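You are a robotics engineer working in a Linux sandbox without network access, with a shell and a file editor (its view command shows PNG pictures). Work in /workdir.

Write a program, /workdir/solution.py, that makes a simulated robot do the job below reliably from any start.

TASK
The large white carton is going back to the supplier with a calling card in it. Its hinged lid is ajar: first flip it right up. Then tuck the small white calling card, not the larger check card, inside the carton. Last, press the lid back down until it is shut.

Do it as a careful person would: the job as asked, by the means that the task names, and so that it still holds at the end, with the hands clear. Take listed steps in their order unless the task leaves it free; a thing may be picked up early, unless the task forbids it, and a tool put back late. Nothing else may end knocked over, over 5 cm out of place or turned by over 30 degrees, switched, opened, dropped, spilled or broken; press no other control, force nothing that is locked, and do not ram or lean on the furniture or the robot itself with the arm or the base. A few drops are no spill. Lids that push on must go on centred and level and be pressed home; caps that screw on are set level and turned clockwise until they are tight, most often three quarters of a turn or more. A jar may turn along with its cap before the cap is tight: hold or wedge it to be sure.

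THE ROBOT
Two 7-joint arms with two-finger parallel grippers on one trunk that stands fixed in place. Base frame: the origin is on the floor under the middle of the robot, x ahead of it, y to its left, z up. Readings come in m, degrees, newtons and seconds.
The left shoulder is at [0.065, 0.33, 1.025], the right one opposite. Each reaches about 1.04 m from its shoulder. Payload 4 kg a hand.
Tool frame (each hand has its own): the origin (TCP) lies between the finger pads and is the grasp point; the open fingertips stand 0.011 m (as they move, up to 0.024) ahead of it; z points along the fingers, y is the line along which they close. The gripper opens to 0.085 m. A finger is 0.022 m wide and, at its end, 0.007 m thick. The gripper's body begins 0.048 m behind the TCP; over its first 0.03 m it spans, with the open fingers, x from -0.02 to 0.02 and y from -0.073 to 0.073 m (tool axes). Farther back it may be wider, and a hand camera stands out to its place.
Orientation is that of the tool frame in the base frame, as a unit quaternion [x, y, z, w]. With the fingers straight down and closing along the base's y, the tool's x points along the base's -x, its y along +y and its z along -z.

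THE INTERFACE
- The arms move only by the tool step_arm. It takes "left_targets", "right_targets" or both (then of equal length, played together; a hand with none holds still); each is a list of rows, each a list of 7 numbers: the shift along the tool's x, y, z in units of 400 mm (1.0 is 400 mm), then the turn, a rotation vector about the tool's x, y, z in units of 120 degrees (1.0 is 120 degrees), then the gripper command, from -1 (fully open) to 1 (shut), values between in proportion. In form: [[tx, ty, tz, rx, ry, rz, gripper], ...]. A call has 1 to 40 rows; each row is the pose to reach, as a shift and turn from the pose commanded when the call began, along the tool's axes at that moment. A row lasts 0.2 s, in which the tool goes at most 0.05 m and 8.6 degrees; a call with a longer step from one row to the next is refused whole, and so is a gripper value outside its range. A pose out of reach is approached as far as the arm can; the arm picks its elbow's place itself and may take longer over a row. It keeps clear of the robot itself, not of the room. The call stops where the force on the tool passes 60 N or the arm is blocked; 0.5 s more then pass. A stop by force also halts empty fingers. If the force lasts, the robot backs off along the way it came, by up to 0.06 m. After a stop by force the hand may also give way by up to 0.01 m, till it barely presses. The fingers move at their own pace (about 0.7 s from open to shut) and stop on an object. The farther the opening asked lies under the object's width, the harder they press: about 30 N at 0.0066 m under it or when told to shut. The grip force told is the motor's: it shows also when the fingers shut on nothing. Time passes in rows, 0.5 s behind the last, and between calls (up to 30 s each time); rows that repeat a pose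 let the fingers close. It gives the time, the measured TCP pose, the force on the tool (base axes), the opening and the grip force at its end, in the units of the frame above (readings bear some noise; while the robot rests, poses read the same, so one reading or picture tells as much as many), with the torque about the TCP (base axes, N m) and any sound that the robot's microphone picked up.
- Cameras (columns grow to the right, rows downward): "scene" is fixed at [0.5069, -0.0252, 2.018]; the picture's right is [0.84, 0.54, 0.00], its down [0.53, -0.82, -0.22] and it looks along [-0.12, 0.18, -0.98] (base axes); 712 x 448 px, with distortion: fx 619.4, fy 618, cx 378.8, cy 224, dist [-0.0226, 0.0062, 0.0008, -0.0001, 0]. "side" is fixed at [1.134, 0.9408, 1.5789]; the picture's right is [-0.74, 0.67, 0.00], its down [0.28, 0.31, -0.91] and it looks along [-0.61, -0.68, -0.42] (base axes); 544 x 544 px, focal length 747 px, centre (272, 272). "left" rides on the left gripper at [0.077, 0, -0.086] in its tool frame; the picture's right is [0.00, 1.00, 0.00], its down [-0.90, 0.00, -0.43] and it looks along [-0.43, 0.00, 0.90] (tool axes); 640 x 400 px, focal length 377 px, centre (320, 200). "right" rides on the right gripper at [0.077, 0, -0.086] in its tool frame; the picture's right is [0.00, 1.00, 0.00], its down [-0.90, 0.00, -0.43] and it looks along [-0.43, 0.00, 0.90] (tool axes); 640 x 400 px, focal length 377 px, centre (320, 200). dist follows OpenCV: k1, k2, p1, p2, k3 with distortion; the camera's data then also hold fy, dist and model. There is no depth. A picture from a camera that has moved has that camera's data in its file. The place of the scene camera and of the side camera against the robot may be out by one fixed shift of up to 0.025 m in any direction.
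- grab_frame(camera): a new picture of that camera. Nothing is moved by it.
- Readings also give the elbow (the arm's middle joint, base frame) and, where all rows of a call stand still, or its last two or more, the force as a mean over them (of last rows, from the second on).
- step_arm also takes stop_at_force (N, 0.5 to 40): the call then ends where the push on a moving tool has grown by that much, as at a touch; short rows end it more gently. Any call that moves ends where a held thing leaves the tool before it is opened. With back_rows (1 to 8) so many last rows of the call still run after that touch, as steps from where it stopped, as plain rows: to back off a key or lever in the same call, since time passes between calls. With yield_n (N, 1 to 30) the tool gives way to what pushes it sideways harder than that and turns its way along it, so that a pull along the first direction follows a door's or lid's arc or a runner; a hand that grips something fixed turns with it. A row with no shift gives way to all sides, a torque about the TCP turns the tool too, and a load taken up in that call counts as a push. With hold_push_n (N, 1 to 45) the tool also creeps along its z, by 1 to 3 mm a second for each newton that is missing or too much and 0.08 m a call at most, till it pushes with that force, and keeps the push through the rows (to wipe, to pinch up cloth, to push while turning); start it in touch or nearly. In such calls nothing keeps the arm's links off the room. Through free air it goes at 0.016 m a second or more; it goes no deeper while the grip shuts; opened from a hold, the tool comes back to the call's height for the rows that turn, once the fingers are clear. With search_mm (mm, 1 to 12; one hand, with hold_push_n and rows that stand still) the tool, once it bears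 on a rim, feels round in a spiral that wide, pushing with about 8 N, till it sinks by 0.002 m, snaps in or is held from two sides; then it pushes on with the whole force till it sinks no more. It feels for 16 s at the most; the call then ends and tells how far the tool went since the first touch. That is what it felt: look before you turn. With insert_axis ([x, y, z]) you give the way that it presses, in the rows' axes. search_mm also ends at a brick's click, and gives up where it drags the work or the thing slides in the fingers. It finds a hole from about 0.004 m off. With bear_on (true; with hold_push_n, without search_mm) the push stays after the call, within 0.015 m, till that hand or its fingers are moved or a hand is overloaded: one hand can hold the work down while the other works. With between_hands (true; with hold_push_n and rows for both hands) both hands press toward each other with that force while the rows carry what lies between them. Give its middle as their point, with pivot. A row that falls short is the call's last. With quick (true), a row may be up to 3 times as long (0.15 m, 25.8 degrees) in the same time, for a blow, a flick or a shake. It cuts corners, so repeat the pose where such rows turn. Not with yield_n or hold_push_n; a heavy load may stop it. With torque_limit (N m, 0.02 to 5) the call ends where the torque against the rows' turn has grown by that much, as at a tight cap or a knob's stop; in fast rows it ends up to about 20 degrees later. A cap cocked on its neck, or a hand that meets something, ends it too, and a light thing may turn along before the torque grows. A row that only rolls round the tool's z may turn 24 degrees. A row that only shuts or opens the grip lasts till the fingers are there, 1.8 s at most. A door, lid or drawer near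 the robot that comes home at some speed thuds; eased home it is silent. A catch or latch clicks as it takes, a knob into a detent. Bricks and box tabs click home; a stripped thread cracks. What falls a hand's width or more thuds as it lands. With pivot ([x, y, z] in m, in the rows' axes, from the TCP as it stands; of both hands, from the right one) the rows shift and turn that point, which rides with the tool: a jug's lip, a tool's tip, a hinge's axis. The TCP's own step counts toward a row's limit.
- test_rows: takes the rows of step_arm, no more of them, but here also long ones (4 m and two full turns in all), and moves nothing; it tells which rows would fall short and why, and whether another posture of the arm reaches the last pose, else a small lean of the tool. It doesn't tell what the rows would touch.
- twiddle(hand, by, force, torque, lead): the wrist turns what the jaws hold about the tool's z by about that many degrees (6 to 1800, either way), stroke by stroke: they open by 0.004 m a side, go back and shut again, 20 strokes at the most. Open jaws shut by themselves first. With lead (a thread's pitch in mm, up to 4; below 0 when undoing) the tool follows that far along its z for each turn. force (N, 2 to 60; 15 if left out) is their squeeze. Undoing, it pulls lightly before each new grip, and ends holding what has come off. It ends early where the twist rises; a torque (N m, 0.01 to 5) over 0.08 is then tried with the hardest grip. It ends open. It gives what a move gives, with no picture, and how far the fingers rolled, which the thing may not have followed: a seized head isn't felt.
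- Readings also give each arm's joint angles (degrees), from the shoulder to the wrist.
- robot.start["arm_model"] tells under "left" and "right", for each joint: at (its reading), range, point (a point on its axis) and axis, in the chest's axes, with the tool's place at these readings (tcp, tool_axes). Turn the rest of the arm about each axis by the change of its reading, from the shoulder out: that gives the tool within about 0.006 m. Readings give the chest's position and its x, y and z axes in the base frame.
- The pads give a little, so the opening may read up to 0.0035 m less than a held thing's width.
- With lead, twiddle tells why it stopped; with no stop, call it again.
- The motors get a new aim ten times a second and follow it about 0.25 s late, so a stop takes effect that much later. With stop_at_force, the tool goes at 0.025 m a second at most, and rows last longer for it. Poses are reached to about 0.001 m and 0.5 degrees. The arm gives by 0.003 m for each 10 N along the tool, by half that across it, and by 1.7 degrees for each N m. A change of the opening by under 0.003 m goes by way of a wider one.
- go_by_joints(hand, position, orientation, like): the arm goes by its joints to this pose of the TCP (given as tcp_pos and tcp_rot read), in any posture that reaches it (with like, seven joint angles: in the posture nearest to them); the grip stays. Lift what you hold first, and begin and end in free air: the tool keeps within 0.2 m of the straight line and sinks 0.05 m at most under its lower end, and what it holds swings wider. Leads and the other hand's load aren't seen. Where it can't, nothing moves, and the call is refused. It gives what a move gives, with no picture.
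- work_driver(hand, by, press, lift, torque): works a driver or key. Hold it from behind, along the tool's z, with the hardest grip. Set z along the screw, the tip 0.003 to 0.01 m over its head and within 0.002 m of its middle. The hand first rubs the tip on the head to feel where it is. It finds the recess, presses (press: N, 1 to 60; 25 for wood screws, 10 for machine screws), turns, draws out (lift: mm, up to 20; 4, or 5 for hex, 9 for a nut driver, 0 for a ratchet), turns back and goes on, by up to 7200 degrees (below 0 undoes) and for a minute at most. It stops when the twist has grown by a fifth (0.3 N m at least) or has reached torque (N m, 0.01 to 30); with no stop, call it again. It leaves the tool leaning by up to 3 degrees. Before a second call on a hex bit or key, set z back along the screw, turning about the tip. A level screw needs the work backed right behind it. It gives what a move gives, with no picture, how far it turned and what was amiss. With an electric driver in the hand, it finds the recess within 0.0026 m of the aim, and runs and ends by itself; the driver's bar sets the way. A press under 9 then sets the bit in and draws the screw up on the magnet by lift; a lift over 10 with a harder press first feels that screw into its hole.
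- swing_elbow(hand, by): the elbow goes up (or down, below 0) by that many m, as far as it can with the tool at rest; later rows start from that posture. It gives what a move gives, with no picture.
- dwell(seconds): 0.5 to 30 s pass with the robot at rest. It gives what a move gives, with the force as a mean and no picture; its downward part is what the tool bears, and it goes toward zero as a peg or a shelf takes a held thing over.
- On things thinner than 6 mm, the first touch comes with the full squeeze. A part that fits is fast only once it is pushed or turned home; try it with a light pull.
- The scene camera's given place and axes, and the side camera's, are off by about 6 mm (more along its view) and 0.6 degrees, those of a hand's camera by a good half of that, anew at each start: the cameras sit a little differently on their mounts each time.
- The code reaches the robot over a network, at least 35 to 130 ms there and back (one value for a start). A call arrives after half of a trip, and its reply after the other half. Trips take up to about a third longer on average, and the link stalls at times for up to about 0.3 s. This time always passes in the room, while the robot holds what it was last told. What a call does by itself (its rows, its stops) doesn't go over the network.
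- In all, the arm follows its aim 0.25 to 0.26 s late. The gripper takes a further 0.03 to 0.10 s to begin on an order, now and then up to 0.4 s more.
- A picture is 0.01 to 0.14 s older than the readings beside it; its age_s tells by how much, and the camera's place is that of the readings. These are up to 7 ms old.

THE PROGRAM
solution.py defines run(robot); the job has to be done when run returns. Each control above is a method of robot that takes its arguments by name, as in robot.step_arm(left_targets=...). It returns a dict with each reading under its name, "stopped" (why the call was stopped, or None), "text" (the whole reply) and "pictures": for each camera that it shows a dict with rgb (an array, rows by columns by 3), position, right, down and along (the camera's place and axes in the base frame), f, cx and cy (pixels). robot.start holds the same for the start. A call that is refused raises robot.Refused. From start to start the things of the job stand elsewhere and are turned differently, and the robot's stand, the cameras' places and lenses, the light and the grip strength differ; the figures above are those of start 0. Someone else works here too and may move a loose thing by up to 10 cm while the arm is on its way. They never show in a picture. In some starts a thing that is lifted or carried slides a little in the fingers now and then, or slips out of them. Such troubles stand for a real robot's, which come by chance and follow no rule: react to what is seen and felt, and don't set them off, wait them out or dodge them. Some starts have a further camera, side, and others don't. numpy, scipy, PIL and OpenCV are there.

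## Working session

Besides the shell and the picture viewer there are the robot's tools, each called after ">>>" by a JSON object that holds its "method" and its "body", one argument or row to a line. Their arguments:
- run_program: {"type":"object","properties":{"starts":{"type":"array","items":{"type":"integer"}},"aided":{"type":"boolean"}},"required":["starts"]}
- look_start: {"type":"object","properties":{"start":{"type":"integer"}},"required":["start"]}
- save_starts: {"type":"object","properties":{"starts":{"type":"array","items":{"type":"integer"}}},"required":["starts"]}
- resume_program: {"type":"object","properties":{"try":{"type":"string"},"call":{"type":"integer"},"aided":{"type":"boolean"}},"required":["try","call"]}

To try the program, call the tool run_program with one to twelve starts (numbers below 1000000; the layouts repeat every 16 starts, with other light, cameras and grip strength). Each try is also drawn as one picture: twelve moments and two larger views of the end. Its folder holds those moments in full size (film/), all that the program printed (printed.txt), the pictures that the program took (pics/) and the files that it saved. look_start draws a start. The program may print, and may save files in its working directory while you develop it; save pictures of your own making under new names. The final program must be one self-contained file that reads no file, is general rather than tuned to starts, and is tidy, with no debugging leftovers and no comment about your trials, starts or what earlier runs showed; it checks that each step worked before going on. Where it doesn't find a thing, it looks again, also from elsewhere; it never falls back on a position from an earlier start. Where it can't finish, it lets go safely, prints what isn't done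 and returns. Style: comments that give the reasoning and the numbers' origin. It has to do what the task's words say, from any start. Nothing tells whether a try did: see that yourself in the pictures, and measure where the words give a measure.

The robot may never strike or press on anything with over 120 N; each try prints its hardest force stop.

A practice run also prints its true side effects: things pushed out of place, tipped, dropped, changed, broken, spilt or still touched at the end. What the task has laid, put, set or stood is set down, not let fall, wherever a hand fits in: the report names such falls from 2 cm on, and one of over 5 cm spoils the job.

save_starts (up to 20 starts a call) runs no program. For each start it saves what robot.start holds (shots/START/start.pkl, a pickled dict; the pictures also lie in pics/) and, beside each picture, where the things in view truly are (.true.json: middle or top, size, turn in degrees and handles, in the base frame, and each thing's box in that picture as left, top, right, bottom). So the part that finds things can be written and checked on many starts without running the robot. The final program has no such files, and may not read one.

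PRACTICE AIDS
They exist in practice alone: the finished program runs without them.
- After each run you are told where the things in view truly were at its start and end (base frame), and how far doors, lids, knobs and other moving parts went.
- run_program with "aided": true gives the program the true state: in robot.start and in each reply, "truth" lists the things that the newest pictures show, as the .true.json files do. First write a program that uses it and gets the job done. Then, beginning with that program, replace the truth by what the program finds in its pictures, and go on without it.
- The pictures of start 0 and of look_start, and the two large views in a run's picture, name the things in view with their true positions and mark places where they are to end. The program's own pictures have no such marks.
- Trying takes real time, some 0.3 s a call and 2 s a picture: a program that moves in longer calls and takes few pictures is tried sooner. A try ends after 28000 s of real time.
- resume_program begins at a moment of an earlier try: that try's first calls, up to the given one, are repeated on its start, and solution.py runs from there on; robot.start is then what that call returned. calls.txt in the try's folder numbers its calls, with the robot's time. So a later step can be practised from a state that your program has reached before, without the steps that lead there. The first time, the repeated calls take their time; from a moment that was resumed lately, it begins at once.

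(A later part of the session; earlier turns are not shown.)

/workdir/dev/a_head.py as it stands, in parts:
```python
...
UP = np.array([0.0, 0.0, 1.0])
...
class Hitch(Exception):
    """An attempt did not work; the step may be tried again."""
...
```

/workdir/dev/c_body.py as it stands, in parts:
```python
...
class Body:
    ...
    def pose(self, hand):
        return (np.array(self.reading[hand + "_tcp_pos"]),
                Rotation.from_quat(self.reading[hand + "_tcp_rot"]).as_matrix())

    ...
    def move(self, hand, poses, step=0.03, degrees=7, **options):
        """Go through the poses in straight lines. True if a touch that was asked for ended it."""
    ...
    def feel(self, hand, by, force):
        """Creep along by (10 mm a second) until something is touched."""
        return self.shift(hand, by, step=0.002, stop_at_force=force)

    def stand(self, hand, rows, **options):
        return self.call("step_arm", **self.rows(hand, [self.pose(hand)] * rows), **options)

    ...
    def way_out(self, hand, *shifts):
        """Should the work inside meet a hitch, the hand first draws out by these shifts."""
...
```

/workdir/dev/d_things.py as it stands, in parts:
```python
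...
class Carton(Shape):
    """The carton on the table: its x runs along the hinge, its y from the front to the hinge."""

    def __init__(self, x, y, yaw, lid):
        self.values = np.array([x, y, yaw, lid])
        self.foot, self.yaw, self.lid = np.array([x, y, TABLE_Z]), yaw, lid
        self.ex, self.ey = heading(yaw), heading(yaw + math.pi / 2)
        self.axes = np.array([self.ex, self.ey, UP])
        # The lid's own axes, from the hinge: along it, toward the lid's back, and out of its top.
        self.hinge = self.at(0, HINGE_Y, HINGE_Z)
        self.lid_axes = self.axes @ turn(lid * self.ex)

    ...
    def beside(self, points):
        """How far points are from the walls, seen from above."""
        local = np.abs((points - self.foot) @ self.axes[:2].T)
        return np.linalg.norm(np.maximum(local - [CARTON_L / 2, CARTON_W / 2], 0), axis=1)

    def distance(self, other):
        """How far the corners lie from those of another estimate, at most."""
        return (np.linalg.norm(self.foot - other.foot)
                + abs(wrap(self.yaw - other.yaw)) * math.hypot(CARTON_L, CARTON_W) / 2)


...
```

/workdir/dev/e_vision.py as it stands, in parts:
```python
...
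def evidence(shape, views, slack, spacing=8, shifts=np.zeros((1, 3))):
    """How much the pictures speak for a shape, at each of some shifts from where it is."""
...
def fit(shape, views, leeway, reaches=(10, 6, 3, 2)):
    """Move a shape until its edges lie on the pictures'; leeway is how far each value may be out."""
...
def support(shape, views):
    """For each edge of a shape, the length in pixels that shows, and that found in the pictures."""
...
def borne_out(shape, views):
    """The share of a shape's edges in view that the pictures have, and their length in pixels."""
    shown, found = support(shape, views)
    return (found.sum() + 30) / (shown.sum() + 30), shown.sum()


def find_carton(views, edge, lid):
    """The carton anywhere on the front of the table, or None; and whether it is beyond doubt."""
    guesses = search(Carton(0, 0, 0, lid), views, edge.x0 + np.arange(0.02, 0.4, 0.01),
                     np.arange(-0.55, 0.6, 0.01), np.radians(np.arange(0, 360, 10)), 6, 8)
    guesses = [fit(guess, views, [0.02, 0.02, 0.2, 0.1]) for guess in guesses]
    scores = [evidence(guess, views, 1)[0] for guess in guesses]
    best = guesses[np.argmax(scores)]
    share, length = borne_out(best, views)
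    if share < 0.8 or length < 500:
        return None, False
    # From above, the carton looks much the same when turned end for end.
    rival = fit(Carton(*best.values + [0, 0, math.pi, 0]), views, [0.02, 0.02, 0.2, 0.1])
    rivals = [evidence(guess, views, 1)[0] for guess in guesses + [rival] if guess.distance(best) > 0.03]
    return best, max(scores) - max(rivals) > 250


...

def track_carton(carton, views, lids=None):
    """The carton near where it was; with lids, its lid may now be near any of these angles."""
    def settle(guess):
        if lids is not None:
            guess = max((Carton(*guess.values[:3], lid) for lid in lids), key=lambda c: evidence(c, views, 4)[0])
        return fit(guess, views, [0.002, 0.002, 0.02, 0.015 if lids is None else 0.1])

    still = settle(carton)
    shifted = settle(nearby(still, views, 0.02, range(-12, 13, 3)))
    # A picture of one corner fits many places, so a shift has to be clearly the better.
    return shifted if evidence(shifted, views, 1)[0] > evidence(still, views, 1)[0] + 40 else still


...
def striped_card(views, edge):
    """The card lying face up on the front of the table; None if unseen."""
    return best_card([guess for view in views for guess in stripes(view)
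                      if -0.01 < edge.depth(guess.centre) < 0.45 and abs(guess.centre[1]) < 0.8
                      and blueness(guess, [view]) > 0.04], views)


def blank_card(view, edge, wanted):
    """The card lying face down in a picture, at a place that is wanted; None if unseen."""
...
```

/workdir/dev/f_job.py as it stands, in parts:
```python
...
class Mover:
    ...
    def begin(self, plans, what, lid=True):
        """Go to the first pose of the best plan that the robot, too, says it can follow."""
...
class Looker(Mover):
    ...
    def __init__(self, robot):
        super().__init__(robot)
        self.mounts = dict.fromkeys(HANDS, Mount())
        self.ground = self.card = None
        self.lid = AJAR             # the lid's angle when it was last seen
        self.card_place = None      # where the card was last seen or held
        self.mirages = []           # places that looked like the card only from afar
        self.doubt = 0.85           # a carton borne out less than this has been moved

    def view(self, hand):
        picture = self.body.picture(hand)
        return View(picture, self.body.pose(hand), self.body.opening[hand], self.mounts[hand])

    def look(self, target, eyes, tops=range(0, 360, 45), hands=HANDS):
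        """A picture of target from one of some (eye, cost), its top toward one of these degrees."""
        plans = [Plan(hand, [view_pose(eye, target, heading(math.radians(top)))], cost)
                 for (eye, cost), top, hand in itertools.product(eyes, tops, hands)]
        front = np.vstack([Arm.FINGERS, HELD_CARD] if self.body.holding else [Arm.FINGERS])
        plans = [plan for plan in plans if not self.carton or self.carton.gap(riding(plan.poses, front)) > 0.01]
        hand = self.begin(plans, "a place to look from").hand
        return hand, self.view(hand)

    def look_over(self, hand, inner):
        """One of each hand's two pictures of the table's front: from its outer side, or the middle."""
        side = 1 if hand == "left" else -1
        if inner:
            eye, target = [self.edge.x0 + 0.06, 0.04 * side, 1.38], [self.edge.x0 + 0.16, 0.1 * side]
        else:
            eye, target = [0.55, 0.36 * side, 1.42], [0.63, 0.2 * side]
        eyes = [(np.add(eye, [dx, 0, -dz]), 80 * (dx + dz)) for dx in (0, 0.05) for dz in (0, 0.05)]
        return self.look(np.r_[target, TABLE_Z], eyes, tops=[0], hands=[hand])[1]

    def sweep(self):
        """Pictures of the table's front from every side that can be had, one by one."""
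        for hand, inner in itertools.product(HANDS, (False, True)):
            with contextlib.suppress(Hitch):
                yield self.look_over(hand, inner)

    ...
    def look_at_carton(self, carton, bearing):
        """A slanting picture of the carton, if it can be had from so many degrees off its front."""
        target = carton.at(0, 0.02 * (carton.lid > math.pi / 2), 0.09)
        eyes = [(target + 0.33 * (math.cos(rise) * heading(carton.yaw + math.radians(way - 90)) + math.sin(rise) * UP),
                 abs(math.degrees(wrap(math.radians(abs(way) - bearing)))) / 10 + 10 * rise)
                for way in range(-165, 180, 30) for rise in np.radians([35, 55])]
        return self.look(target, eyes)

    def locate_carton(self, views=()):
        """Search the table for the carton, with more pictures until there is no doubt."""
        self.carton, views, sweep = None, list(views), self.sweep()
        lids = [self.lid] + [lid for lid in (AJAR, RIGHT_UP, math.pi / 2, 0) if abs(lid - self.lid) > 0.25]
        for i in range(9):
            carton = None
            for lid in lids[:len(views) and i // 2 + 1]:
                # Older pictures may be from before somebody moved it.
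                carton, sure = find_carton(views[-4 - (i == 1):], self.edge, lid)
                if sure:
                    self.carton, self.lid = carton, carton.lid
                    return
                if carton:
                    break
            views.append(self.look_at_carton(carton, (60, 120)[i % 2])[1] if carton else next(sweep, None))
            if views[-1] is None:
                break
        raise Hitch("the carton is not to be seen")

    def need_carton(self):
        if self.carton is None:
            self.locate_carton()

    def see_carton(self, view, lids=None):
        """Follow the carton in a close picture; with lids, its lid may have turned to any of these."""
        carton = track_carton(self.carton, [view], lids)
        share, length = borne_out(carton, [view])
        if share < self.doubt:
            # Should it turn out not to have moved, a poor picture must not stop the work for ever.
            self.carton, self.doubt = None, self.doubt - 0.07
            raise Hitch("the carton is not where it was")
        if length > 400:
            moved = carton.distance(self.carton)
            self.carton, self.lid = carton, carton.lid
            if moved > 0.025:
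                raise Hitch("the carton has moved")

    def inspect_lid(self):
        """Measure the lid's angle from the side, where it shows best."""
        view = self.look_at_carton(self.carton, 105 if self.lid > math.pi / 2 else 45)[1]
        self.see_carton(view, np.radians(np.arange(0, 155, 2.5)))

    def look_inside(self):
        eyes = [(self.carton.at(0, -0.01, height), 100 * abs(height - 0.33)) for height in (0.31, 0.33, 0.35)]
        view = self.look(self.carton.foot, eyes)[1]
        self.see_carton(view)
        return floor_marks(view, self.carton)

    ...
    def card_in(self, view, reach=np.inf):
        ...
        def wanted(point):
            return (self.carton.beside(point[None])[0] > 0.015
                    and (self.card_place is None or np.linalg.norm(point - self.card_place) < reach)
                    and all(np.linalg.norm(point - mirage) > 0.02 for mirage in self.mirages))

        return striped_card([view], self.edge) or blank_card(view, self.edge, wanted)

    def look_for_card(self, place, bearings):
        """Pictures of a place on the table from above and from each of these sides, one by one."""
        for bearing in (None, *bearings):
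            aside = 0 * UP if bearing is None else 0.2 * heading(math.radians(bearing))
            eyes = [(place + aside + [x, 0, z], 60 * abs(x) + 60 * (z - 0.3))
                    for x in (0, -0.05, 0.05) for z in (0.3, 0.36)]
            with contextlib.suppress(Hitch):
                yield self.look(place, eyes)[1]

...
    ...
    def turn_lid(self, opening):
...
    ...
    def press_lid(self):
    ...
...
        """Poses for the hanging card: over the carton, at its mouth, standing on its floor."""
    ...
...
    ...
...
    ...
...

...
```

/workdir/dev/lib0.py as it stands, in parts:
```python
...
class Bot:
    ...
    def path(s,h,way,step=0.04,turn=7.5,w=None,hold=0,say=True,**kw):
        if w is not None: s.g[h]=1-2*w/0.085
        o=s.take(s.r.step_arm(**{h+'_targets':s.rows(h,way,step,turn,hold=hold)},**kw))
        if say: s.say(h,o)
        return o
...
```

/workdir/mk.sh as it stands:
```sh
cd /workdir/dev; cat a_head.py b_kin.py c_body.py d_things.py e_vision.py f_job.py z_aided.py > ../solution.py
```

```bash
            views = self.look_for_card(self.card_place, (90, -90, 180)) if self.card_place is not None else ()
        return any(self.note_card(self.card_in(view)) for view in views)

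    def see_card(self, hand, away):
        """Follow the card from just over it; if the fingers hide it, from farther away too."""
        for step in (0, 0.07):
            if step:
                self.body.shift(hand, step * away)
            view = self.view(hand)
            card = None
            if not self.card.face_up:
                card = best_card([self.card, nearby(self.card, [view], 0.018, range(-30, 31, 6))], [view])
            card = card or self.card_in(view, 0.15)
            if card:
                return self.note_card(card)
        if not self.card.face_up:
            self.mirages = self.mirages[-2:] + [self.card.centre]
        self.card = None
        raise Hitch("the card is not where it was")


# --------------------------------------------------------------------------- the job

class Job(Looker):
    ENTRY = 0.015          # how far the fingertips go in under the lid's side edge
    LID_RADIUS = 0.079     # the fingers (0.022 wide) then stay short of the tuck flap
    CARD_INSIDE = 0.0075   # the card's middle stays this far inside the table's edge
    STAGE = 0.033          # it is lined up this much farther in, where all of it lies on the table
    CARD_AHEAD = TIP + CARD_L / 2 + CARD_INSIDE + 0.002   # its far end from the pinching TCP

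    def __init__(self, robot):
        super().__init__(robot)
        self.empty = None   # the marks on the carton's floor before the card went in

    # ---- the lid

    def lid_path(self, end, skew, tilt, side, opening):
        """Poses for the shut fingertips: outside, ready, in under the lid, round the hinge, out."""
        carton = self.carton
        level = turn(skew * UP) @ (-end * carton.ex)
        axes = tool_axes(level * math.cos(tilt) - UP * math.sin(tilt), side * np.cross(UP, level))

        def tip(degrees, inside, radius=self.LID_RADIUS):
            return by_tip(carton.round_hinge(end * (CARTON_L / 2 - inside), radius, math.radians(degrees)), axes)

        # The lid runs about 7 degrees ahead of the fingertips' middle, by their half thickness.
        if not opening:
            first, last, radius = min(172, math.degrees(carton.lid) + 32), 28, self.LID_RADIUS
        elif carton.lid > math.radians(45):
            first, last, radius = math.degrees(carton.lid) - 30, 137, self.LID_RADIUS
        else:
            # The gap is tallest near the front; there the tips' lower corner just clears the rim.
            first, last, radius = math.degrees(math.asin((0.0025 + 0.007 * math.cos(tilt)) / 0.084)), 137, 0.084
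        ready = tip(first, -0.03, radius)
        arc = [tip(a, self.ENTRY) for a in np.linspace(first, last, 2 + int(abs(last - first) / 6))[1:]]
        back = last - math.copysign(16, last - first)
        away = tip(back, -0.03)
        return [(ready[0] - 0.04 * level + 0.06 * UP, axes), ready, tip(first, self.ENTRY, radius), *arc,
                tip(back, self.ENTRY), away, (away[0] - 0.04 * level + 0.05 * UP, axes)]

    def turn_lid(self, opening):
        """Lead the lid round its hinge, right up or back to ajar."""
        body, plans = self.body, []
        for end, skew, tilt, side in itertools.product((1, -1), (0, -18, 18), (30, 38, 45), (1, -1)):
            way = (end, math.radians(skew), math.radians(tilt), side, opening)
            # A flatter hand along the hinge fits the gap best; a camera in front sees into it.
            cost = abs(skew) / 6 + (tilt - 30) / 4 + (end != side)
            plans += [Plan(hand, self.lid_path(*way), cost, way) for hand in HANDS]
        plan = self.begin(plans, "the lid", lid=False)
        hand, outward = plan.hand, plan.way[0] * self.carton.ex
        body.grip(hand, 0.0)
        with body.way_out(hand, 0.05 * outward, 0.08 * UP):
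            self.see_carton(self.view(hand))
            body.move(hand, self.lid_path(*plan.way)[1:2], step=0.02)
            self.see_carton(self.view(hand))
            path = self.lid_path(*plan.way)
            body.move(hand, path[1:2])
            body.move(hand, path[2:3], step=0.006)
            # From here on the lid's angle is unknown until it has been seen again.
            self.lid = RIGHT_UP if opening else AJAR
            self.carton = Carton(*self.carton.values[:3], self.lid)
            body.move(hand, path[3:-3], step=0.01)
            body.move(hand, path[-3:], step=0.02)
            self.see_carton(self.view(hand), np.radians(np.arange(0, 155, 2.5)))

    def open_lid(self):
        self.need_carton()
        if self.lid < math.radians(135):
            try:
                self.turn_lid(opening=True)
            finally:
                self.need_carton()
                self.inspect_lid()
        if self.lid < math.radians(135):
            raise Hitch("the lid is not right up")
        if self.empty is None:
            self.empty = self.look_inside()

    def leans(self, hand, point, angles):
        """Rotation vectors that lean a downward hand's wrist toward its shoulder, with a cost."""
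        outward = unit((point - self.body.arms[hand].shoulder) * [1, 1, 0])
        return [(np.cross(outward, UP) * math.radians(angle), angle / 4) for angle in angles]

    def press_path(self, lean, roll):
        """Poses for pressing the middle of the lid near its front edge: outside, ready, down."""
        axes = turn(lean) @ tool_axes(-UP, heading(self.carton.yaw + roll))
        arc = [by_tip(self.carton.round_hinge(0, 0.083, a) + tip_rise(lean), axes)
               for a in np.linspace(self.lid + math.radians(14), math.radians(4), 4)]
        return [(arc[0][0] + 0.06 * unit(UP - axes[:, 2]), axes), *arc]

    def press_lid(self):
        body = self.body
        plans = [Plan(hand, self.press_path(lean, roll), cost, (lean, roll))
                 for hand in HANDS for lean, cost in self.leans(hand, self.carton.foot, (0, 15, 30))
                 for roll in np.radians(np.arange(0, 360, 45))]
        plan = self.begin(plans, "the lid's top", lid=False)
        hand = plan.hand
        body.grip(hand, 0.0)
        self.see_carton(self.view(hand))
        path = self.press_path(*plan.way)
        with body.way_out(hand, 0.08 * UP):
            body.move(hand, path[1:2], step=0.02)
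            if not body.move(hand, path[2:], step=0.005, stop_at_force=5):
                body.feel(hand, -0.016 * UP, 5)
            # 6 N seats the tuck flap and is far from crushing the carton.
            body.stand(hand, 4, hold_push_n=6)
            body.shift(hand, 0.02 * UP, step=0.01)
            body.move(hand, path[:1])
        self.carton, self.lid = Carton(*self.carton.values[:3], 0.0), 0.0

    def shut_lid(self):
        self.need_carton()
        try:
            if self.lid > math.radians(45):
                self.turn_lid(opening=False)
            if self.lid < math.radians(45):
                self.press_lid()
        finally:
            self.need_carton()
            self.inspect_lid()
        if self.lid > math.radians(2):
            raise Hitch("the lid is not shut")

    # ---- sliding the card

    def spot(self, y, skew):
        """Where the card is to lie, overhanging, for a pinch at y; and the way of its long sides."""
        yaw = self.edge.yaw + skew
        return self.edge.at(y) + heading(yaw) * self.CARD_INSIDE / math.cos(skew), yaw

    def lies_at(self, spot, yaw):
        off = self.card.centre - spot
        return (abs(half_wrap(yaw - self.card.yaw)) < math.radians(7)
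                and abs(off @ heading(yaw + math.pi / 2)) < 0.015 and abs(off @ self.edge.inward) < 0.0028)

    def next_stroke(self, spot, yaw):
        """The places that the card is to pass in the next stroke, and its yaw at the last."""
        start, change = self.card.centre, half_wrap(yaw - self.card.yaw)
        # Only a card that was seen lined up and near is pushed out over the edge.
        if abs(change) < math.radians(18) and np.linalg.norm(start - spot) < 0.055:
            stops, last = [start, spot], True
        else:
            whole = self.ground.routes(start, self.carton)(spot + self.STAGE * heading(yaw))[1]
            # Out of a tight place it goes in short strokes, which a leaning hand can follow.
            tight = self.ground.toll(start[None], self.carton)[0] > 2.5 and self.edge.depth(start) > 0.03
            stops = shortened(whole, 0.06 if tight else 0.2)
            last = np.allclose(stops[-1], whole[-1])
        # The card turns with the fingertips only while it slides, by 0.6 degrees a millimetre at most.
        length, needed = run_lengths(stops)[-1], abs(math.degrees(change)) / 600
        if needed > length + 0.004 and last:
            detours = np.array([stops[-1] + (needed - length) / 2 * heading(yaw + a) for a in (0, 0.8, -0.8, 1.5, -1.5)])
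            detour = detours[self.ground.toll(detours, self.carton).argmin()]
            stops = stops[:-1] + [detour, stops[-1]]
        elif needed > length + 0.004:
            change *= length / needed
        return stops[1:], yaw - half_wrap(yaw - self.card.yaw) + change, change

    def slide_path(self, stops, yaw, change, lean, roll):
        """Poses for the shut fingertips: over the card, on it, along the stops, lifted off."""
        change += half_wrap(yaw - change - self.card.yaw)
        stops = [self.card.centre, *stops]
        lengths, axes = run_lengths(stops), turn(lean) @ tool_axes(-UP, heading(roll))
        # The fingertips bear on the half that will stay on the table.
        poses = [by_tip(p + 0.012 * heading(yaw - change + t) + tip_rise(lean), turn(t * UP) @ axes)
                 for p, t in zip(stops, change * lengths / max(lengths[-1], 1e-6))]
        first, last = ((p + 0.06 * unit(UP - r[:, 2]), r) for p, r in (poses[0], poses[-1]))
        return [first, *poses, last]

    def slide_plans(self, stroke):
        plans = []
        for hand in HANDS:
            leans = self.leans(hand, self.card.centre, (0, 12, 25))
            leans += [(math.radians(angle) * heading(a), angle / 3)
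                      for angle in (25, 40) for a in np.radians(np.arange(0, 360, 45))]
            for (lean, cost), roll in itertools.product(leans, np.radians(np.arange(0, 360, 30))):
                poses = self.slide_path(*stroke, lean, roll)
                balls = riding(poses, SHUT_HAND)
                low = balls[balls[:, 2] - balls[:, 3] < TABLE_Z + CLUTTER_HEIGHT - 0.01]
                gap, clutter = self.carton.gap(balls), (self.ground.beside(low) - low[:, 3]).min()
                if gap > 0.002:
                    cost += 700 * max(0.015 - gap, 0) + 400 * max(0.005 - clutter, 0)
                    plans.append(Plan(hand, poses, cost, (*stroke, lean, roll)))
        return plans

    def slide(self, hand, path):
        body, away = self.body, unit(path[0][0] - path[1][0])
        with body.way_out(hand, 0.06 * away):
            body.move(hand, [(path[1][0] + 0.008 * UP, path[1][1])], step=0.02)
            if not body.feel(hand, -0.016 * UP, 3):
                raise Hitch("the fingertips met no table")
            body.stand(hand, 3, hold_push_n=10)
            level = (body.pose(hand)[0] - path[1][0]) * UP
            # At 10 N and 15 mm a second the card goes with the fingertips; faster, it lags.
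            body.move(hand, [(p + level, r) for p, r in path[2:-1]], step=0.003, degrees=2.5, hold_push_n=10)
            body.shift(hand, 0.012 * UP, step=0.004)
            body.move(hand, path[-1:])

    def slide_card(self, spot, yaw):
        """Slide the card, stroke by stroke, until it is seen to lie at the spot."""
        for _ in range(12):
            plan = self.begin(self.slide_plans(self.next_stroke(spot, yaw)), "the card")
            hand, before = plan.hand, self.card
            self.body.grip(hand, 0.0)
            self.see_card(hand, unit(plan.poses[0][0] - plan.poses[1][0]))
            moved = np.linalg.norm(self.card.centre - before.centre)
            if moved > 0.03:
                raise Hitch("the card has been moved")
            if (moved < 0.01 and abs(half_wrap(self.card.yaw - before.yaw)) < 0.2
                    and not self.lies_at(spot, yaw)):
                path = self.slide_path(*plan.way)
                self.slide(hand, path)
                self.note_card(Card(*plan.way[0][-1][:2], plan.way[1], self.card.face_up))
                self.see_card(hand, unit(path[-1][0] - path[-2][0]))
            if self.lies_at(spot, yaw):
                return
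        raise Hitch("the card does not come to lie over the edge")

    # ---- carrying the card

    def pinch_path(self, y, skew, side):
        """Poses of the level hand at the table's edge: outside, ready, near, touching, lifted, clear."""
        ahead = heading(self.edge.yaw + skew)
        axes = tool_axes(ahead, side * np.cross(UP, ahead))
        # A little high, so that the lower finger lifts the card and the upper one never levers it.
        touch = by_tip(self.edge.at(y) + 0.0015 * UP, axes, TIP + 0.011 * abs(math.tan(skew)))[0]
        return [(touch + shift, axes) for shift in (
            -0.05 * ahead + 0.07 * UP, -0.045 * ahead, -0.008 * ahead, 0 * UP,
            -0.002 * ahead + 0.025 * UP, 0.06 * ahead + 0.07 * UP)]

    def tuck_path(self, along, across, roll):
        """Poses for the hanging card: over the carton, at its mouth, standing on its floor."""
        carton = self.carton
        axes = turn(across * carton.ex) @ turn(along * carton.ey) @ tool_axes(-UP, heading(carton.yaw + roll))
        # The foot goes between two cups, set off against the lean to keep the hand in the mouth's middle.
        foot = carton.at(-math.copysign(CUP_PITCH / 2, along), 0.06 * math.sin(across),
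                         CARTON_FLOOR + CARD_W / 2 * abs(axes[2, 0]))
        low = foot - 0.045 * axes[:, 2]
        return [by_tip(p, axes, self.CARD_AHEAD) for p in (np.r_[low[:2], TABLE_Z + CARTON_H + 0.03], low, foot)]

    def tuck_plans(self, hand):
        plans = []
        for along, across, roll in itertools.product((-13, -8, 8, 13), (0, -12, 12), (-90, -70, -110, 90, 70, 110)):
            way = np.radians([along, across, roll])
            cost = abs(along) / 5 + abs(across) / 6 + abs(abs(roll) - 90) / 6
            plans.append(Plan(hand, self.tuck_path(*way), cost, way))
        return plans

    def fetch_path(self, pinch, tuck, height):
        """The whole way from the table's edge into the carton, passing so high over its mouth."""
        pinch, tuck = self.pinch_path(*pinch), self.tuck_path(*tuck)
        (p0, r0), (p1, r1) = pinch[-1], tuck[0]
        # The fingers are turned down first and rolled afterwards, which keeps the hand high.
        down = turn(0.6 * Rotation.align_vectors([r1[:, 2]], [r0[:, 2]])[0].as_rotvec()) @ r0
        half = p0 + 0.3 * (p1 - p0)
        half[0], half[2] = max(half[0], self.edge.x0 + 0.05), p1[2] + height - 0.02
        return pinch + [(half, down @ turn(0.4 * Rotation.from_matrix(down.T @ r1).as_rotvec())),
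                        (p1 + height * UP, r1)] + tuck

    def fetch_plans(self):
        """Choose the hand, the place on the edge and the whole way from there into the carton."""
        route, laden = self.ground.routes(self.card.centre, self.carton), np.vstack([SHUT_HAND, HELD_CARD])
        pinches, plans = [], []
        for y, skew in itertools.product(np.arange(-0.6, 0.61, 0.04), np.radians([0, -10, 10, -20, 20])):
            spot, yaw = self.spot(y, skew)
            if cdist([spot[:2]], self.carton.balls[:, :2]).min() > 0.09:
                cost = 12 * abs(skew) + 25 * route(spot + self.STAGE * heading(yaw))[0] + 10 * abs(y - self.carton.foot[1])
                for side in (1, -1):
                    poses = self.pinch_path(y, skew, side)
                    if self.carton.gap(riding(poses, laden)) > 0.025:
                        pinches.append((poses, cost, (y, skew, side)))
        for hand in HANDS:
            tucks = self.rank(self.tuck_plans(hand), 8)
            for pinch, tuck in itertools.product(self.rank([Plan(hand, *pinch) for pinch in pinches], 8), tucks):
                for height in (0.02, 0.05, 0.08):
                    poses = self.fetch_path(pinch.way, tuck.way, height)
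                    if self.carton.gap(riding(poses[:-3], laden)) > 0.025:
                        cost = pinch.cost + tuck.cost + 30 * height
                        plans.append(Plan(hand, poses, cost, (pinch.way, tuck.way, height)))
                        break
        plans = self.rank(plans, 60)
        if not plans:
            raise Hitch("there is no way to carry the card from the edge to the carton")
        return plans

    def pinch_card(self, plan):
        body, hand, path = self.body, plan.hand, plan.poses
        body.grip(hand, 0.022)
        view = self.view(hand)
        if borne_out(fit(self.card, [view], [0.003, 0.003, 0.05], (5, 3, 2)), [view])[0] < 0.65:
            self.card = None
            raise Hitch("the card no longer lies at the edge")
        ahead = path[0][1][:, 2]
        with body.way_out(hand, -0.045 * ahead, 0.07 * UP):
            body.move(hand, path[1:2], step=0.02)
            body.move(hand, path[2:3], step=0.01)
            # The lower finger finds the table's edge, and is drawn off it to shut freely.
            if not body.feel(hand, 0.02 * ahead, 2.5):
                raise Hitch("the lower finger met no table edge")
            body.shift(hand, -0.0018 * ahead + (path[3][0] - body.pose(hand)[0]) * UP)
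        body.holding, self.card = hand, None
        body.grip(hand, 0.0)

    def carry_card(self, plan):
        """Bring the pinched card over the carton, looking on the way whether it is in the fingers."""
        body, hand, views = self.body, plan.hand, []
        try:
            with body.way_out(hand, 0.05 * UP):
                for stage in (slice(4, 6), slice(6, 7), slice(7, 8)):
                    body.move(hand, self.fetch_path(*plan.way)[stage], step=0.018, degrees=6)
                    views.append(self.view(hand))
                    if len(views) > 1:
                        self.see_carton(views[-1])
        finally:
            self.card_place = np.r_[by_tip(*body.pose(hand), -0.04)[0][:2], TABLE_Z]
        if not any(holds_card(view) for view in views):
            body.holding, self.card_place = None, self.spot(*plan.way[0][:2])[0]
            raise Hitch("the fingers came up empty")

    def fetch_card(self):
        """Slide the card to the edge, pinch it and carry it over the carton. Gives the way in."""
        plans = self.fetch_plans()
        chosen = plans[0].way[0][:2]
        self.slide_card(*self.spot(*chosen))
        # The pinch follows the card as it lies.
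        along = heading(self.card.yaw)
        y = (self.card.centre - along * self.edge.depth(self.card.centre) / (along @ self.edge.inward))[1]
        skew = half_wrap(self.card.yaw - self.edge.yaw)
        plans = [plan for plan in plans if plan.way[0][:2] == chosen]
        for plan in plans:
            plan.way = ((y, skew, plan.way[0][2]), *plan.way[1:])
            plan.poses = self.fetch_path(*plan.way)
        plan = self.begin(plans, "the card's overhanging end")
        self.pinch_card(plan)
        self.carry_card(plan)
        return plan.way[1]

    def stand_card(self, path):
        """Lower the held card along a path until it stands, and let it go."""
        body, hand, down = self.body, self.body.holding, path[-1][1][:, 2]
        with body.way_out(hand, -0.045 * down, 0.09 * UP):
            body.move(hand, path[:-1], step=0.012)
            # The card may jut out some millimetres less than it did at the pinch.
            body.feel(hand, path[-1][0] - body.pose(hand)[0] + 0.008 * down, 2)
            if (path[-1][0] - body.pose(hand)[0]) @ down > 0.02:
                raise Hitch("the card is caught before it is down")
            body.holding = None
            body.grip(hand, 0.008)
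            body.move(hand, path[-2::-1], step=0.01)

    def card_is_inside(self):
        """Whether the carton's floor shows edges that it did not have when the lid was first up."""
        new = self.look_inside() - 1.5 * cv2.dilate(self.empty, np.ones((5, 5)))
        return (new > 0.012).sum() > 40

    def tuck_card(self):
        self.open_lid()
        if self.body.holding:
            plan = self.begin(self.tuck_plans(self.body.holding), "into the carton")
            self.bar(plan)
            self.see_carton(self.view(plan.hand))
            way = plan.way
        else:
            # A card that has slipped lies near where it was, or has fallen in by itself.
            if not self.card and not self.locate_card(far=False):
                if self.card_is_inside():
                    return
                if not self.locate_card(far=True):
                    raise Hitch("the card is not to be seen")
            way = self.fetch_card()
        self.stand_card(self.tuck_path(*way))
        if not self.card_is_inside():
            raise Hitch("the card is not to be seen in the carton")

    # ---- the whole

    def attempt(self, step, what, tries):
        for _ in range(tries):
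            try:
                step()
                return True
            except Hitch as hitch:
                print(f"While trying to {what}: {hitch}.")
        return False

    def put_card_down(self):
        """Stand a card that is still in the fingers on the bare table, leaning so that it falls inward."""
        places = np.array([self.edge.at(y) + 0.08 * self.edge.inward for y in np.arange(-0.4, 0.41, 0.05)])
        tolls = self.ground.toll(places, self.carton) if self.carton else 0 * places[:, 0]
        axes = [tool_axes(0.4 * self.edge.inward - UP, heading(self.edge.yaw + a)) for a in (math.pi / 2, -math.pi / 2)]
        plans = [Plan(self.body.holding, [by_tip(place + z * UP, r, self.CARD_AHEAD) for z in (0.2, 0.03, 0)], 10 * toll)
                 for place, toll in zip(places, tolls) for r in axes]
        self.stand_card(self.begin(plans, "a place to put the card down").poses)

    def withdraw(self):
        if self.body.holding:
            self.attempt(self.put_card_down, "put the card down", 1)
        for hand in HANDS:
            self.attempt(lambda: self.rest(hand), f"draw the {hand} hand clear", 2)


def run(robot):
    job = Job(robot)
    steps = [(job.survey, "find the table and the carton", 3), (job.open_lid, "flip the lid right up", 6),
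             (job.tuck_card, "tuck the card in", 10), (job.shut_lid, "press the lid shut", 6)]
    while steps and job.attempt(*steps[0]):
        steps.pop(0)
    job.withdraw()
    print("Not done: " + "; ".join(what for _, what, _ in steps) + "." if steps
          else "Done: the card is in the carton and its lid is shut.")
E
python - <<'E'
p='/workdir/dev/a_head.py'; s=open(p).read()
s=s.replace('''def riding(''','''def tip_rise(lean):
    """How much higher leaning fingertips must be, so that their lower corner comes to a place."""
    return 0.011 * np.linalg.norm(lean) * UP


def run_lengths(points):
    return np.cumsum([0] + [np.linalg.norm(b - a) for a, b in zip(points, points[1:])])


def shortened(points, length):
    """The beginning of a line through points, of this length at most."""
    lengths = run_lengths(points)
    if lengths[-1] <= length + 0.02:
        return points
    end = np.array([np.interp(length, lengths, axis) for axis in np.transpose(points)])
    return [p for p, run in zip(points, lengths) if run < length] + [end]


def riding(''')
s=s.replace('''LID_DEPTH = 0.099
''','''LID_DEPTH = 0.099
AJAR, RIGHT_UP = math.radians(19), math.radians(144)   # the lid's stop is at 150 degrees
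''')
open(p,'w').write(s)
E
cat > dev/z_aided.py <<'E'


import time, pickle
np.set_printoptions(precision=4, suppress=True, linewidth=160)
def LOG(*a): print(*a,file=open('log.txt','a'))
_Job=Job
class Job(_Job):
    """dev only: logs estimates against truth; the truth is not used for anything else"""
    def __init__(s,robot):
        super().__init__(robot); s.truth={}; s.take(robot.start); s.n=0; s.t0=time.time()
        call=s.body.call
        def c(control,**kw):
            try: o=call(control,**kw)
            except Hitch as h:
                LOG('REFUSED/SLIP',h,np.round(kw.get('like',0))); raise
            s.take(o)
            if control=='test_rows' and 'fall short' in o['text']: LOG('TEST',o['text'][:200])
            elif control=='go_by_joints':
                d=np.abs(s.body.joints(kw['hand'])-kw['like']).max()
                if d>8: LOG('POSTURE',np.round(kw['like']),s.body.joints(kw['hand']))
            if control=='grab_frame':
                hand=kw['camera']; pic=o['pictures'][hand]; s.n+=1
                import sys; f=sys._getframe(3); tag=f.f_code.co_name
                if tag=='look': tag=f.f_back.f_code.co_name
                pickle.dump(dict(pic={k:v for k,v in pic.items() if k!='rgb'},png=cv2.imencode('.png',pic['rgb'])[1],hand=hand,tag=tag,truth=dict(s.truth),pose=s.body.pose(hand),opening=s.body.opening[hand],mount=s.mounts[hand].values,edge=s.edge.values,carton=s.carton and s.carton.values),open(f'v{s.n:03d}_{tag}.pkl','wb'))
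            return o
        s.body.call=c
        tr=s.body.travel
        def t(hand,pose,joints,room):
            try: tr(hand,pose,joints,room)
            except Hitch as h:
                LOG('TRAVEL',h,s.body.joints(hand),joints.round()); raise
        s.body.travel=t
        fe=s.body.feel
        def f(hand,by,force):
            p=s.body.pose(hand)[0]; r=fe(hand,by,force); LOG('  feel',r,round(1000*np.linalg.norm(s.body.pose(hand)[0]-p),1),'of',round(1000*np.linalg.norm(by),1)); return r
        s.body.feel=f
    def take(s,o):
        for k in o.get('truth',[]):
            if 'top' not in k: s.truth[k['name']]=k
    def log(s,*a): LOG(f"[{s.body.reading['time']:.0f} v{s.n}]",*a)
    def cerr(s):
        c=s.truth.get('large white carton')
        if not s.carton: return None
        if not c: return (s.carton.values*[1000,1000,57.3,57.3]).round(1)
        d=s.carton.values-[*c['centre'][:2],math.radians(c['yaw']),math.radians(s.truth['large white carton lid']['now'])]; d[2]=wrap(d[2])
        return 'err',(d*[1000,1000,57.3,57.3]).round(1),'lid',round(math.degrees(s.lid),1)
    def see_carton(s,view,lids=None):
        try: super().see_carton(view,lids)
        finally: s.log('carton',s.cerr(),s.carton and np.round(borne_out(s.carton,[view]),2))
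    def locate_carton(s,views=()):
        super().locate_carton(views); s.log('located carton',s.cerr(),'edge',s.edge.values)
    def note_card(s,card):
        import sys; who=sys._getframe(1).f_code.co_name; c=s.truth.get('calling card')
        if card and who!='slide_card':
            s.log('card',who,card.face_up,(card.values*[1000,1000,57.3]).round(1),'depth',round(1000*s.edge.depth(card.centre),1),c and ('err',np.r_[1000*(card.centre-c['centre'])[:2],math.degrees(half_wrap(card.yaw-math.radians(c['yaw'])))].round(1)))
        elif not card: s.log('card',who,None)
        return super().note_card(card)
    def begin(s,plans,what,lid=True):
        t=time.time(); p=super().begin(plans,what,lid)
        s.log('begin',what,p.hand,'merit',round(p.merit,1),'cost',round(p.cost,1),p.joints.round(),p.way is not None and np.round(np.hstack([np.ravel(x) for x in p.way]),2),f'{time.time()-t:.0f}s'); return p
    def look_inside(s):
        m=super().look_inside()
        if s.empty is not None: s.log('inside',[((m-1.5*cv2.dilate(s.empty,np.ones((5,5))))>k).sum() for k in (0.006,0.012,0.02)])
        return m
    def attempt(s,step,what,tries):
        def st():
            try: step()
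            except Hitch as h: s.log('HITCH',h); raise
        r=super().attempt(st,what,tries); s.log('==',what,r,f'real {time.time()-s.t0:.0f}s'); return r
E
sh mk.sh; python -c "import solution"; python - <<'E'
import os; os.chdir('/workdir')
import sys; sys.path.insert(0,'.')
from off import *
p=view_pose(np.array([.55,0,1.42]),np.array([.63,0,.93]),np.array([1.,0,0])); a=p[1]@CAMERA_AXES[:,2]; print(a, .55+a[0]/-a[2]*.49)
E
```

```text
[ 0.04   0.    -0.999] 0.5694457467932601
```

```bash
cd /workdir; python - <<'E'
p='dev/f_job.py'; s=open(p).read()
def rep(a,b,n=1):
    global s
    assert s.count(a)==n,(a,s.count(a)); s=s.replace(a,b)
rep('''        self.mirages = []           # places that looked like the card only from afar
''','')
rep('''        self.card_place = None ''','''        self.lid_touched = False    # ... and whether it may have turned since
        self.card_place = None ''')
rep('''        if not self.card.face_up:
            self.mirages = self.mirages[-2:] + [self.card.centre]
''','')
rep('''            return (self.carton.beside(point[None])[0] > 0.015
                    and (self.card_place is None or np.linalg.norm(point - self.card_place) < reach)
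                    and all(np.linalg.norm(point - mirage) > 0.02 for mirage in self.mirages))

        return striped_card([view], self.edge) or blank_card(view, self.edge, wanted)
''','''            return (self.carton.beside(point[None])[0] > 0.012
                    and (self.card_place is None or np.linalg.norm(point - self.card_place) < reach))

        card = striped_card([view], self.edge)
        return card if card and wanted(card.centre) else blank_card(view, self.edge, wanted)
''')
i=s.index("    def locate_carton("); j=s.index("    def look_inside(")
s=s[:i]+'''    def locate_carton(self, views=()):
        """Search the table for the carton, with more pictures until there is no doubt."""
        self.carton, sweep = None, self.sweep()
        views = list(views or itertools.islice(sweep, 2))
        lids = [self.lid] + [lid for lid in (AJAR, RIGHT_UP, math.pi / 2) if abs(lid - self.lid) > 0.25]
        for bearing in (60, 120) * 4:
            # Only the last pictures count: older ones may be from before somebody moved it.
            finds = (find_carton(views[-4:], self.edge, lid) for lid in lids)
            carton, sure = next((find for find in finds if find), (None, False))
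            if sure:
                self.carton, self.lid = carton, carton.lid
                return
            views.append(self.look_at_carton(carton, bearing) if carton else next(sweep, None))
            if views[-1] is None:
                break
        raise Hitch("the carton is not to be seen")

    def see_carton(self, view):
        """Follow the carton, and its lid if that was touched, in a picture from close by."""
        carton = track_carton(self.carton, [view], self.lid_touched)
        share, length = borne_out(carton, [view])
        if share < self.doubt:
            # Should it turn out not to have moved, a poor picture must not stop the work for ever.
            self.carton, self.doubt = None, self.doubt - 0.07
            raise Hitch("the carton is not where it was")
        if length > 400:
            moved = carton.distance(self.carton)
            self.carton, self.lid = carton, carton.lid
            self.lid_touched &= support(carton, [view])[1][Carton.LID_EDGES].sum() < 200
            if moved > 0.025:
                raise Hitch("the carton has moved")

    def need_carton(self):
        """Make sure that the carton's place and its lid's angle are known."""
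        if self.carton is None:
            self.locate_carton()
        if self.lid_touched:
            self.see_carton(self.look_at_carton(self.carton, 105 if self.lid > math.pi / 2 else 45))

'''+s[j:]
rep('''        hand = self.begin(plans, "a place to look from").hand
        return hand, self.view(hand)
''','''        return self.view(self.begin(plans, "a place to look from").hand)
''')
rep("tops=[0], hands=[hand])[1]","tops=[0], hands=[hand])")
rep("self.look(self.carton.foot, eyes)[1]","self.look(self.carton.foot, eyes)")
rep("self.look(place, eyes)[1]","self.look(place, eyes)")
rep('''            # From here on the lid's angle is unknown until it has been seen again.
            self.lid = RIGHT_UP if opening else AJAR
            self.carton = Carton(*self.carton.values[:3], self.lid)
''','''            self.expect_lid(RIGHT_UP if opening else AJAR)
''')
rep('''            self.see_carton(self.view(hand), np.radians(np.arange(0, 155, 2.5)))
''','''            self.see_carton(self.view(hand))
        self.need_carton()
''')
rep('''            try:
                self.turn_lid(opening=True)
            finally:
                self.need_carton()
                self.inspect_lid()
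''','''            self.turn_lid(opening=True)
''')
rep('''    def need_carton(self):''','''    def expect_lid(self, lid):
        self.carton, self.lid, self.lid_touched = Carton(*self.carton.values[:3], lid), lid, True

    def need_carton(self):''')
rep('''        with body.way_out(hand, 0.08 * UP):
            body.move(hand, path[1:2], step=0.02)
''','''        self.expect_lid(0.0)
        with body.way_out(hand, 0.08 * UP):
            body.move(hand, path[1:2], step=0.02)
''')
rep('''        self.carton, self.lid = Carton(*self.carton.values[:3], 0.0), 0.0
''','''        self.need_carton()
''')
rep('''        try:
            if self.lid > math.radians(45):
                self.turn_lid(opening=False)
            if self.lid < math.radians(45):
                self.press_lid()
        finally:
            self.need_carton()
            self.inspect_lid()
''','''        if self.lid > math.radians(45):
            self.turn_lid(opening=False)
        if self.lid <= math.radians(45):
            self.press_lid()
''')
rep('''before the card went in
''','''before the card went in
        self.felt_in = False   # whether the card was felt to stand on that floor
''')
rep('''"""Lower the held card along a path until it stands, and let it go."""''','''"""Lower the held card along a path and let it go. True if it was felt to stand."""''')
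rep("            body.feel(hand, path[-1][0] - body.pose(hand)[0] + 0.008 * down, 2)","            stands = body.feel(hand, path[-1][0] - body.pose(hand)[0] + 0.008 * down, 2)")
rep('''            body.move(hand, path[-2::-1], step=0.01)
''','''            body.move(hand, path[-2::-1], step=0.01)
        return stands
''')
rep("                if self.card_is_inside():\n","                if self.felt_in or self.card_is_inside():\n")
rep("        self.stand_card(self.tuck_path(*way))\n","        self.felt_in = self.stand_card(self.tuck_path(*way))\n")
rep("            way = self.fetch_card()\n","            self.felt_in = False\n            way = self.fetch_card()\n")
open(p,'w').write(s)
p='dev/e_vision.py'; s=open(p).read()
rep('''"""The carton anywhere on the front of the table, or None; and whether it is beyond doubt."""''','''"""The carton anywhere on the table's front, and whether it is beyond doubt; None if unseen."""''')
rep("        return None, False\n","        return None\n")
i=s.index("def track_carton("); j=s.index("    still = settle(carton)")
s=s[:i]+'''def track_carton(carton, views, lid_touched):
    """The carton near where it was; a lid that was touched may stand at any angle."""
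    def settle(guess):
        if lid_touched:
            guesses = [Carton(*guess.values[:3], lid) for lid in np.radians(np.arange(0, 155, 2.5))]
            guess = max(guesses, key=lambda guess: evidence(guess, views, 4)[0])
        return fit(guess, views, [0.002, 0.002, 0.02, 0.1 if lid_touched else 0.015])

'''+s[j:]
open(p,'w').write(s)
p='dev/d_things.py'; s=open(p).read()
rep('''    def __init__(self, x, y, yaw, lid):''','''    LID_EDGES = [12, 13, 15]   # among the edges, the lid's front and sides

    def __init__(self, x, y, yaw, lid):''')
open(p,'w').write(s)
p='dev/z_aided.py'; s=open(p).read()
rep("def see_carton(s,view,lids=None):\n        try: super().see_carton(view,lids)","def see_carton(s,view):\n        try: super().see_carton(view)")
open(p,'w').write(s)
E
sh mk.sh; python -c "import solution"
```

```text
(no output)
```

>>> {"method": "run_program", "body": {
  "starts": [3],
  "aided": true
}}

```text
start 3: the program ran to its end; ended at 227 s after 110 calls; force stops 0; side effects: none; picture: runs/018_start3/film.png
truly, at the start (base frame, m): large white carton lid middle [0.507, 0.175, 1.059], turned to 19.1 degrees (shut 0.0, open 150.0); calling card middle [0.48, -0.129, 0.93], turned 19.0 degrees; suction cup middle [0.462, 0.167, 0.953], turned -45.0 degrees; large white carton middle [0.507, 0.174, 0.985], turned -1.0 degrees; suction cup middle [0.507, 0.174, 0.953], turned -45.0 degrees; suction cup middle [0.552, 0.181, 0.953], turned -45.0 degrees; ash grey dummy cheese middle [0.68, -0.135, 0.947], turned -90.0 degrees
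truly, at the end (base frame, m): large white carton lid middle [0.514, 0.174, 1.042], turned to -0.0 degrees (shut 0.0, open 150.0); calling card middle [0.524, 0.175, 0.961], turned -1.0 degrees; suction cup middle [0.468, 0.169, 0.953], turned -45.0 degrees; large white carton middle [0.514, 0.176, 0.985], turned -1.0 degrees
truly, parts that move: large white carton lid turns from 0 (shut) to 150 (open) degrees: 19.1 at the start, -0 to 143.6 on the way, -0 at the end; top right drawer slides from 0 (shut) to 380 (open) mm: 0 at the start, 0 to 0 on the way, 0 at the end
Done: the card is in the carton and its lid is shut.
```

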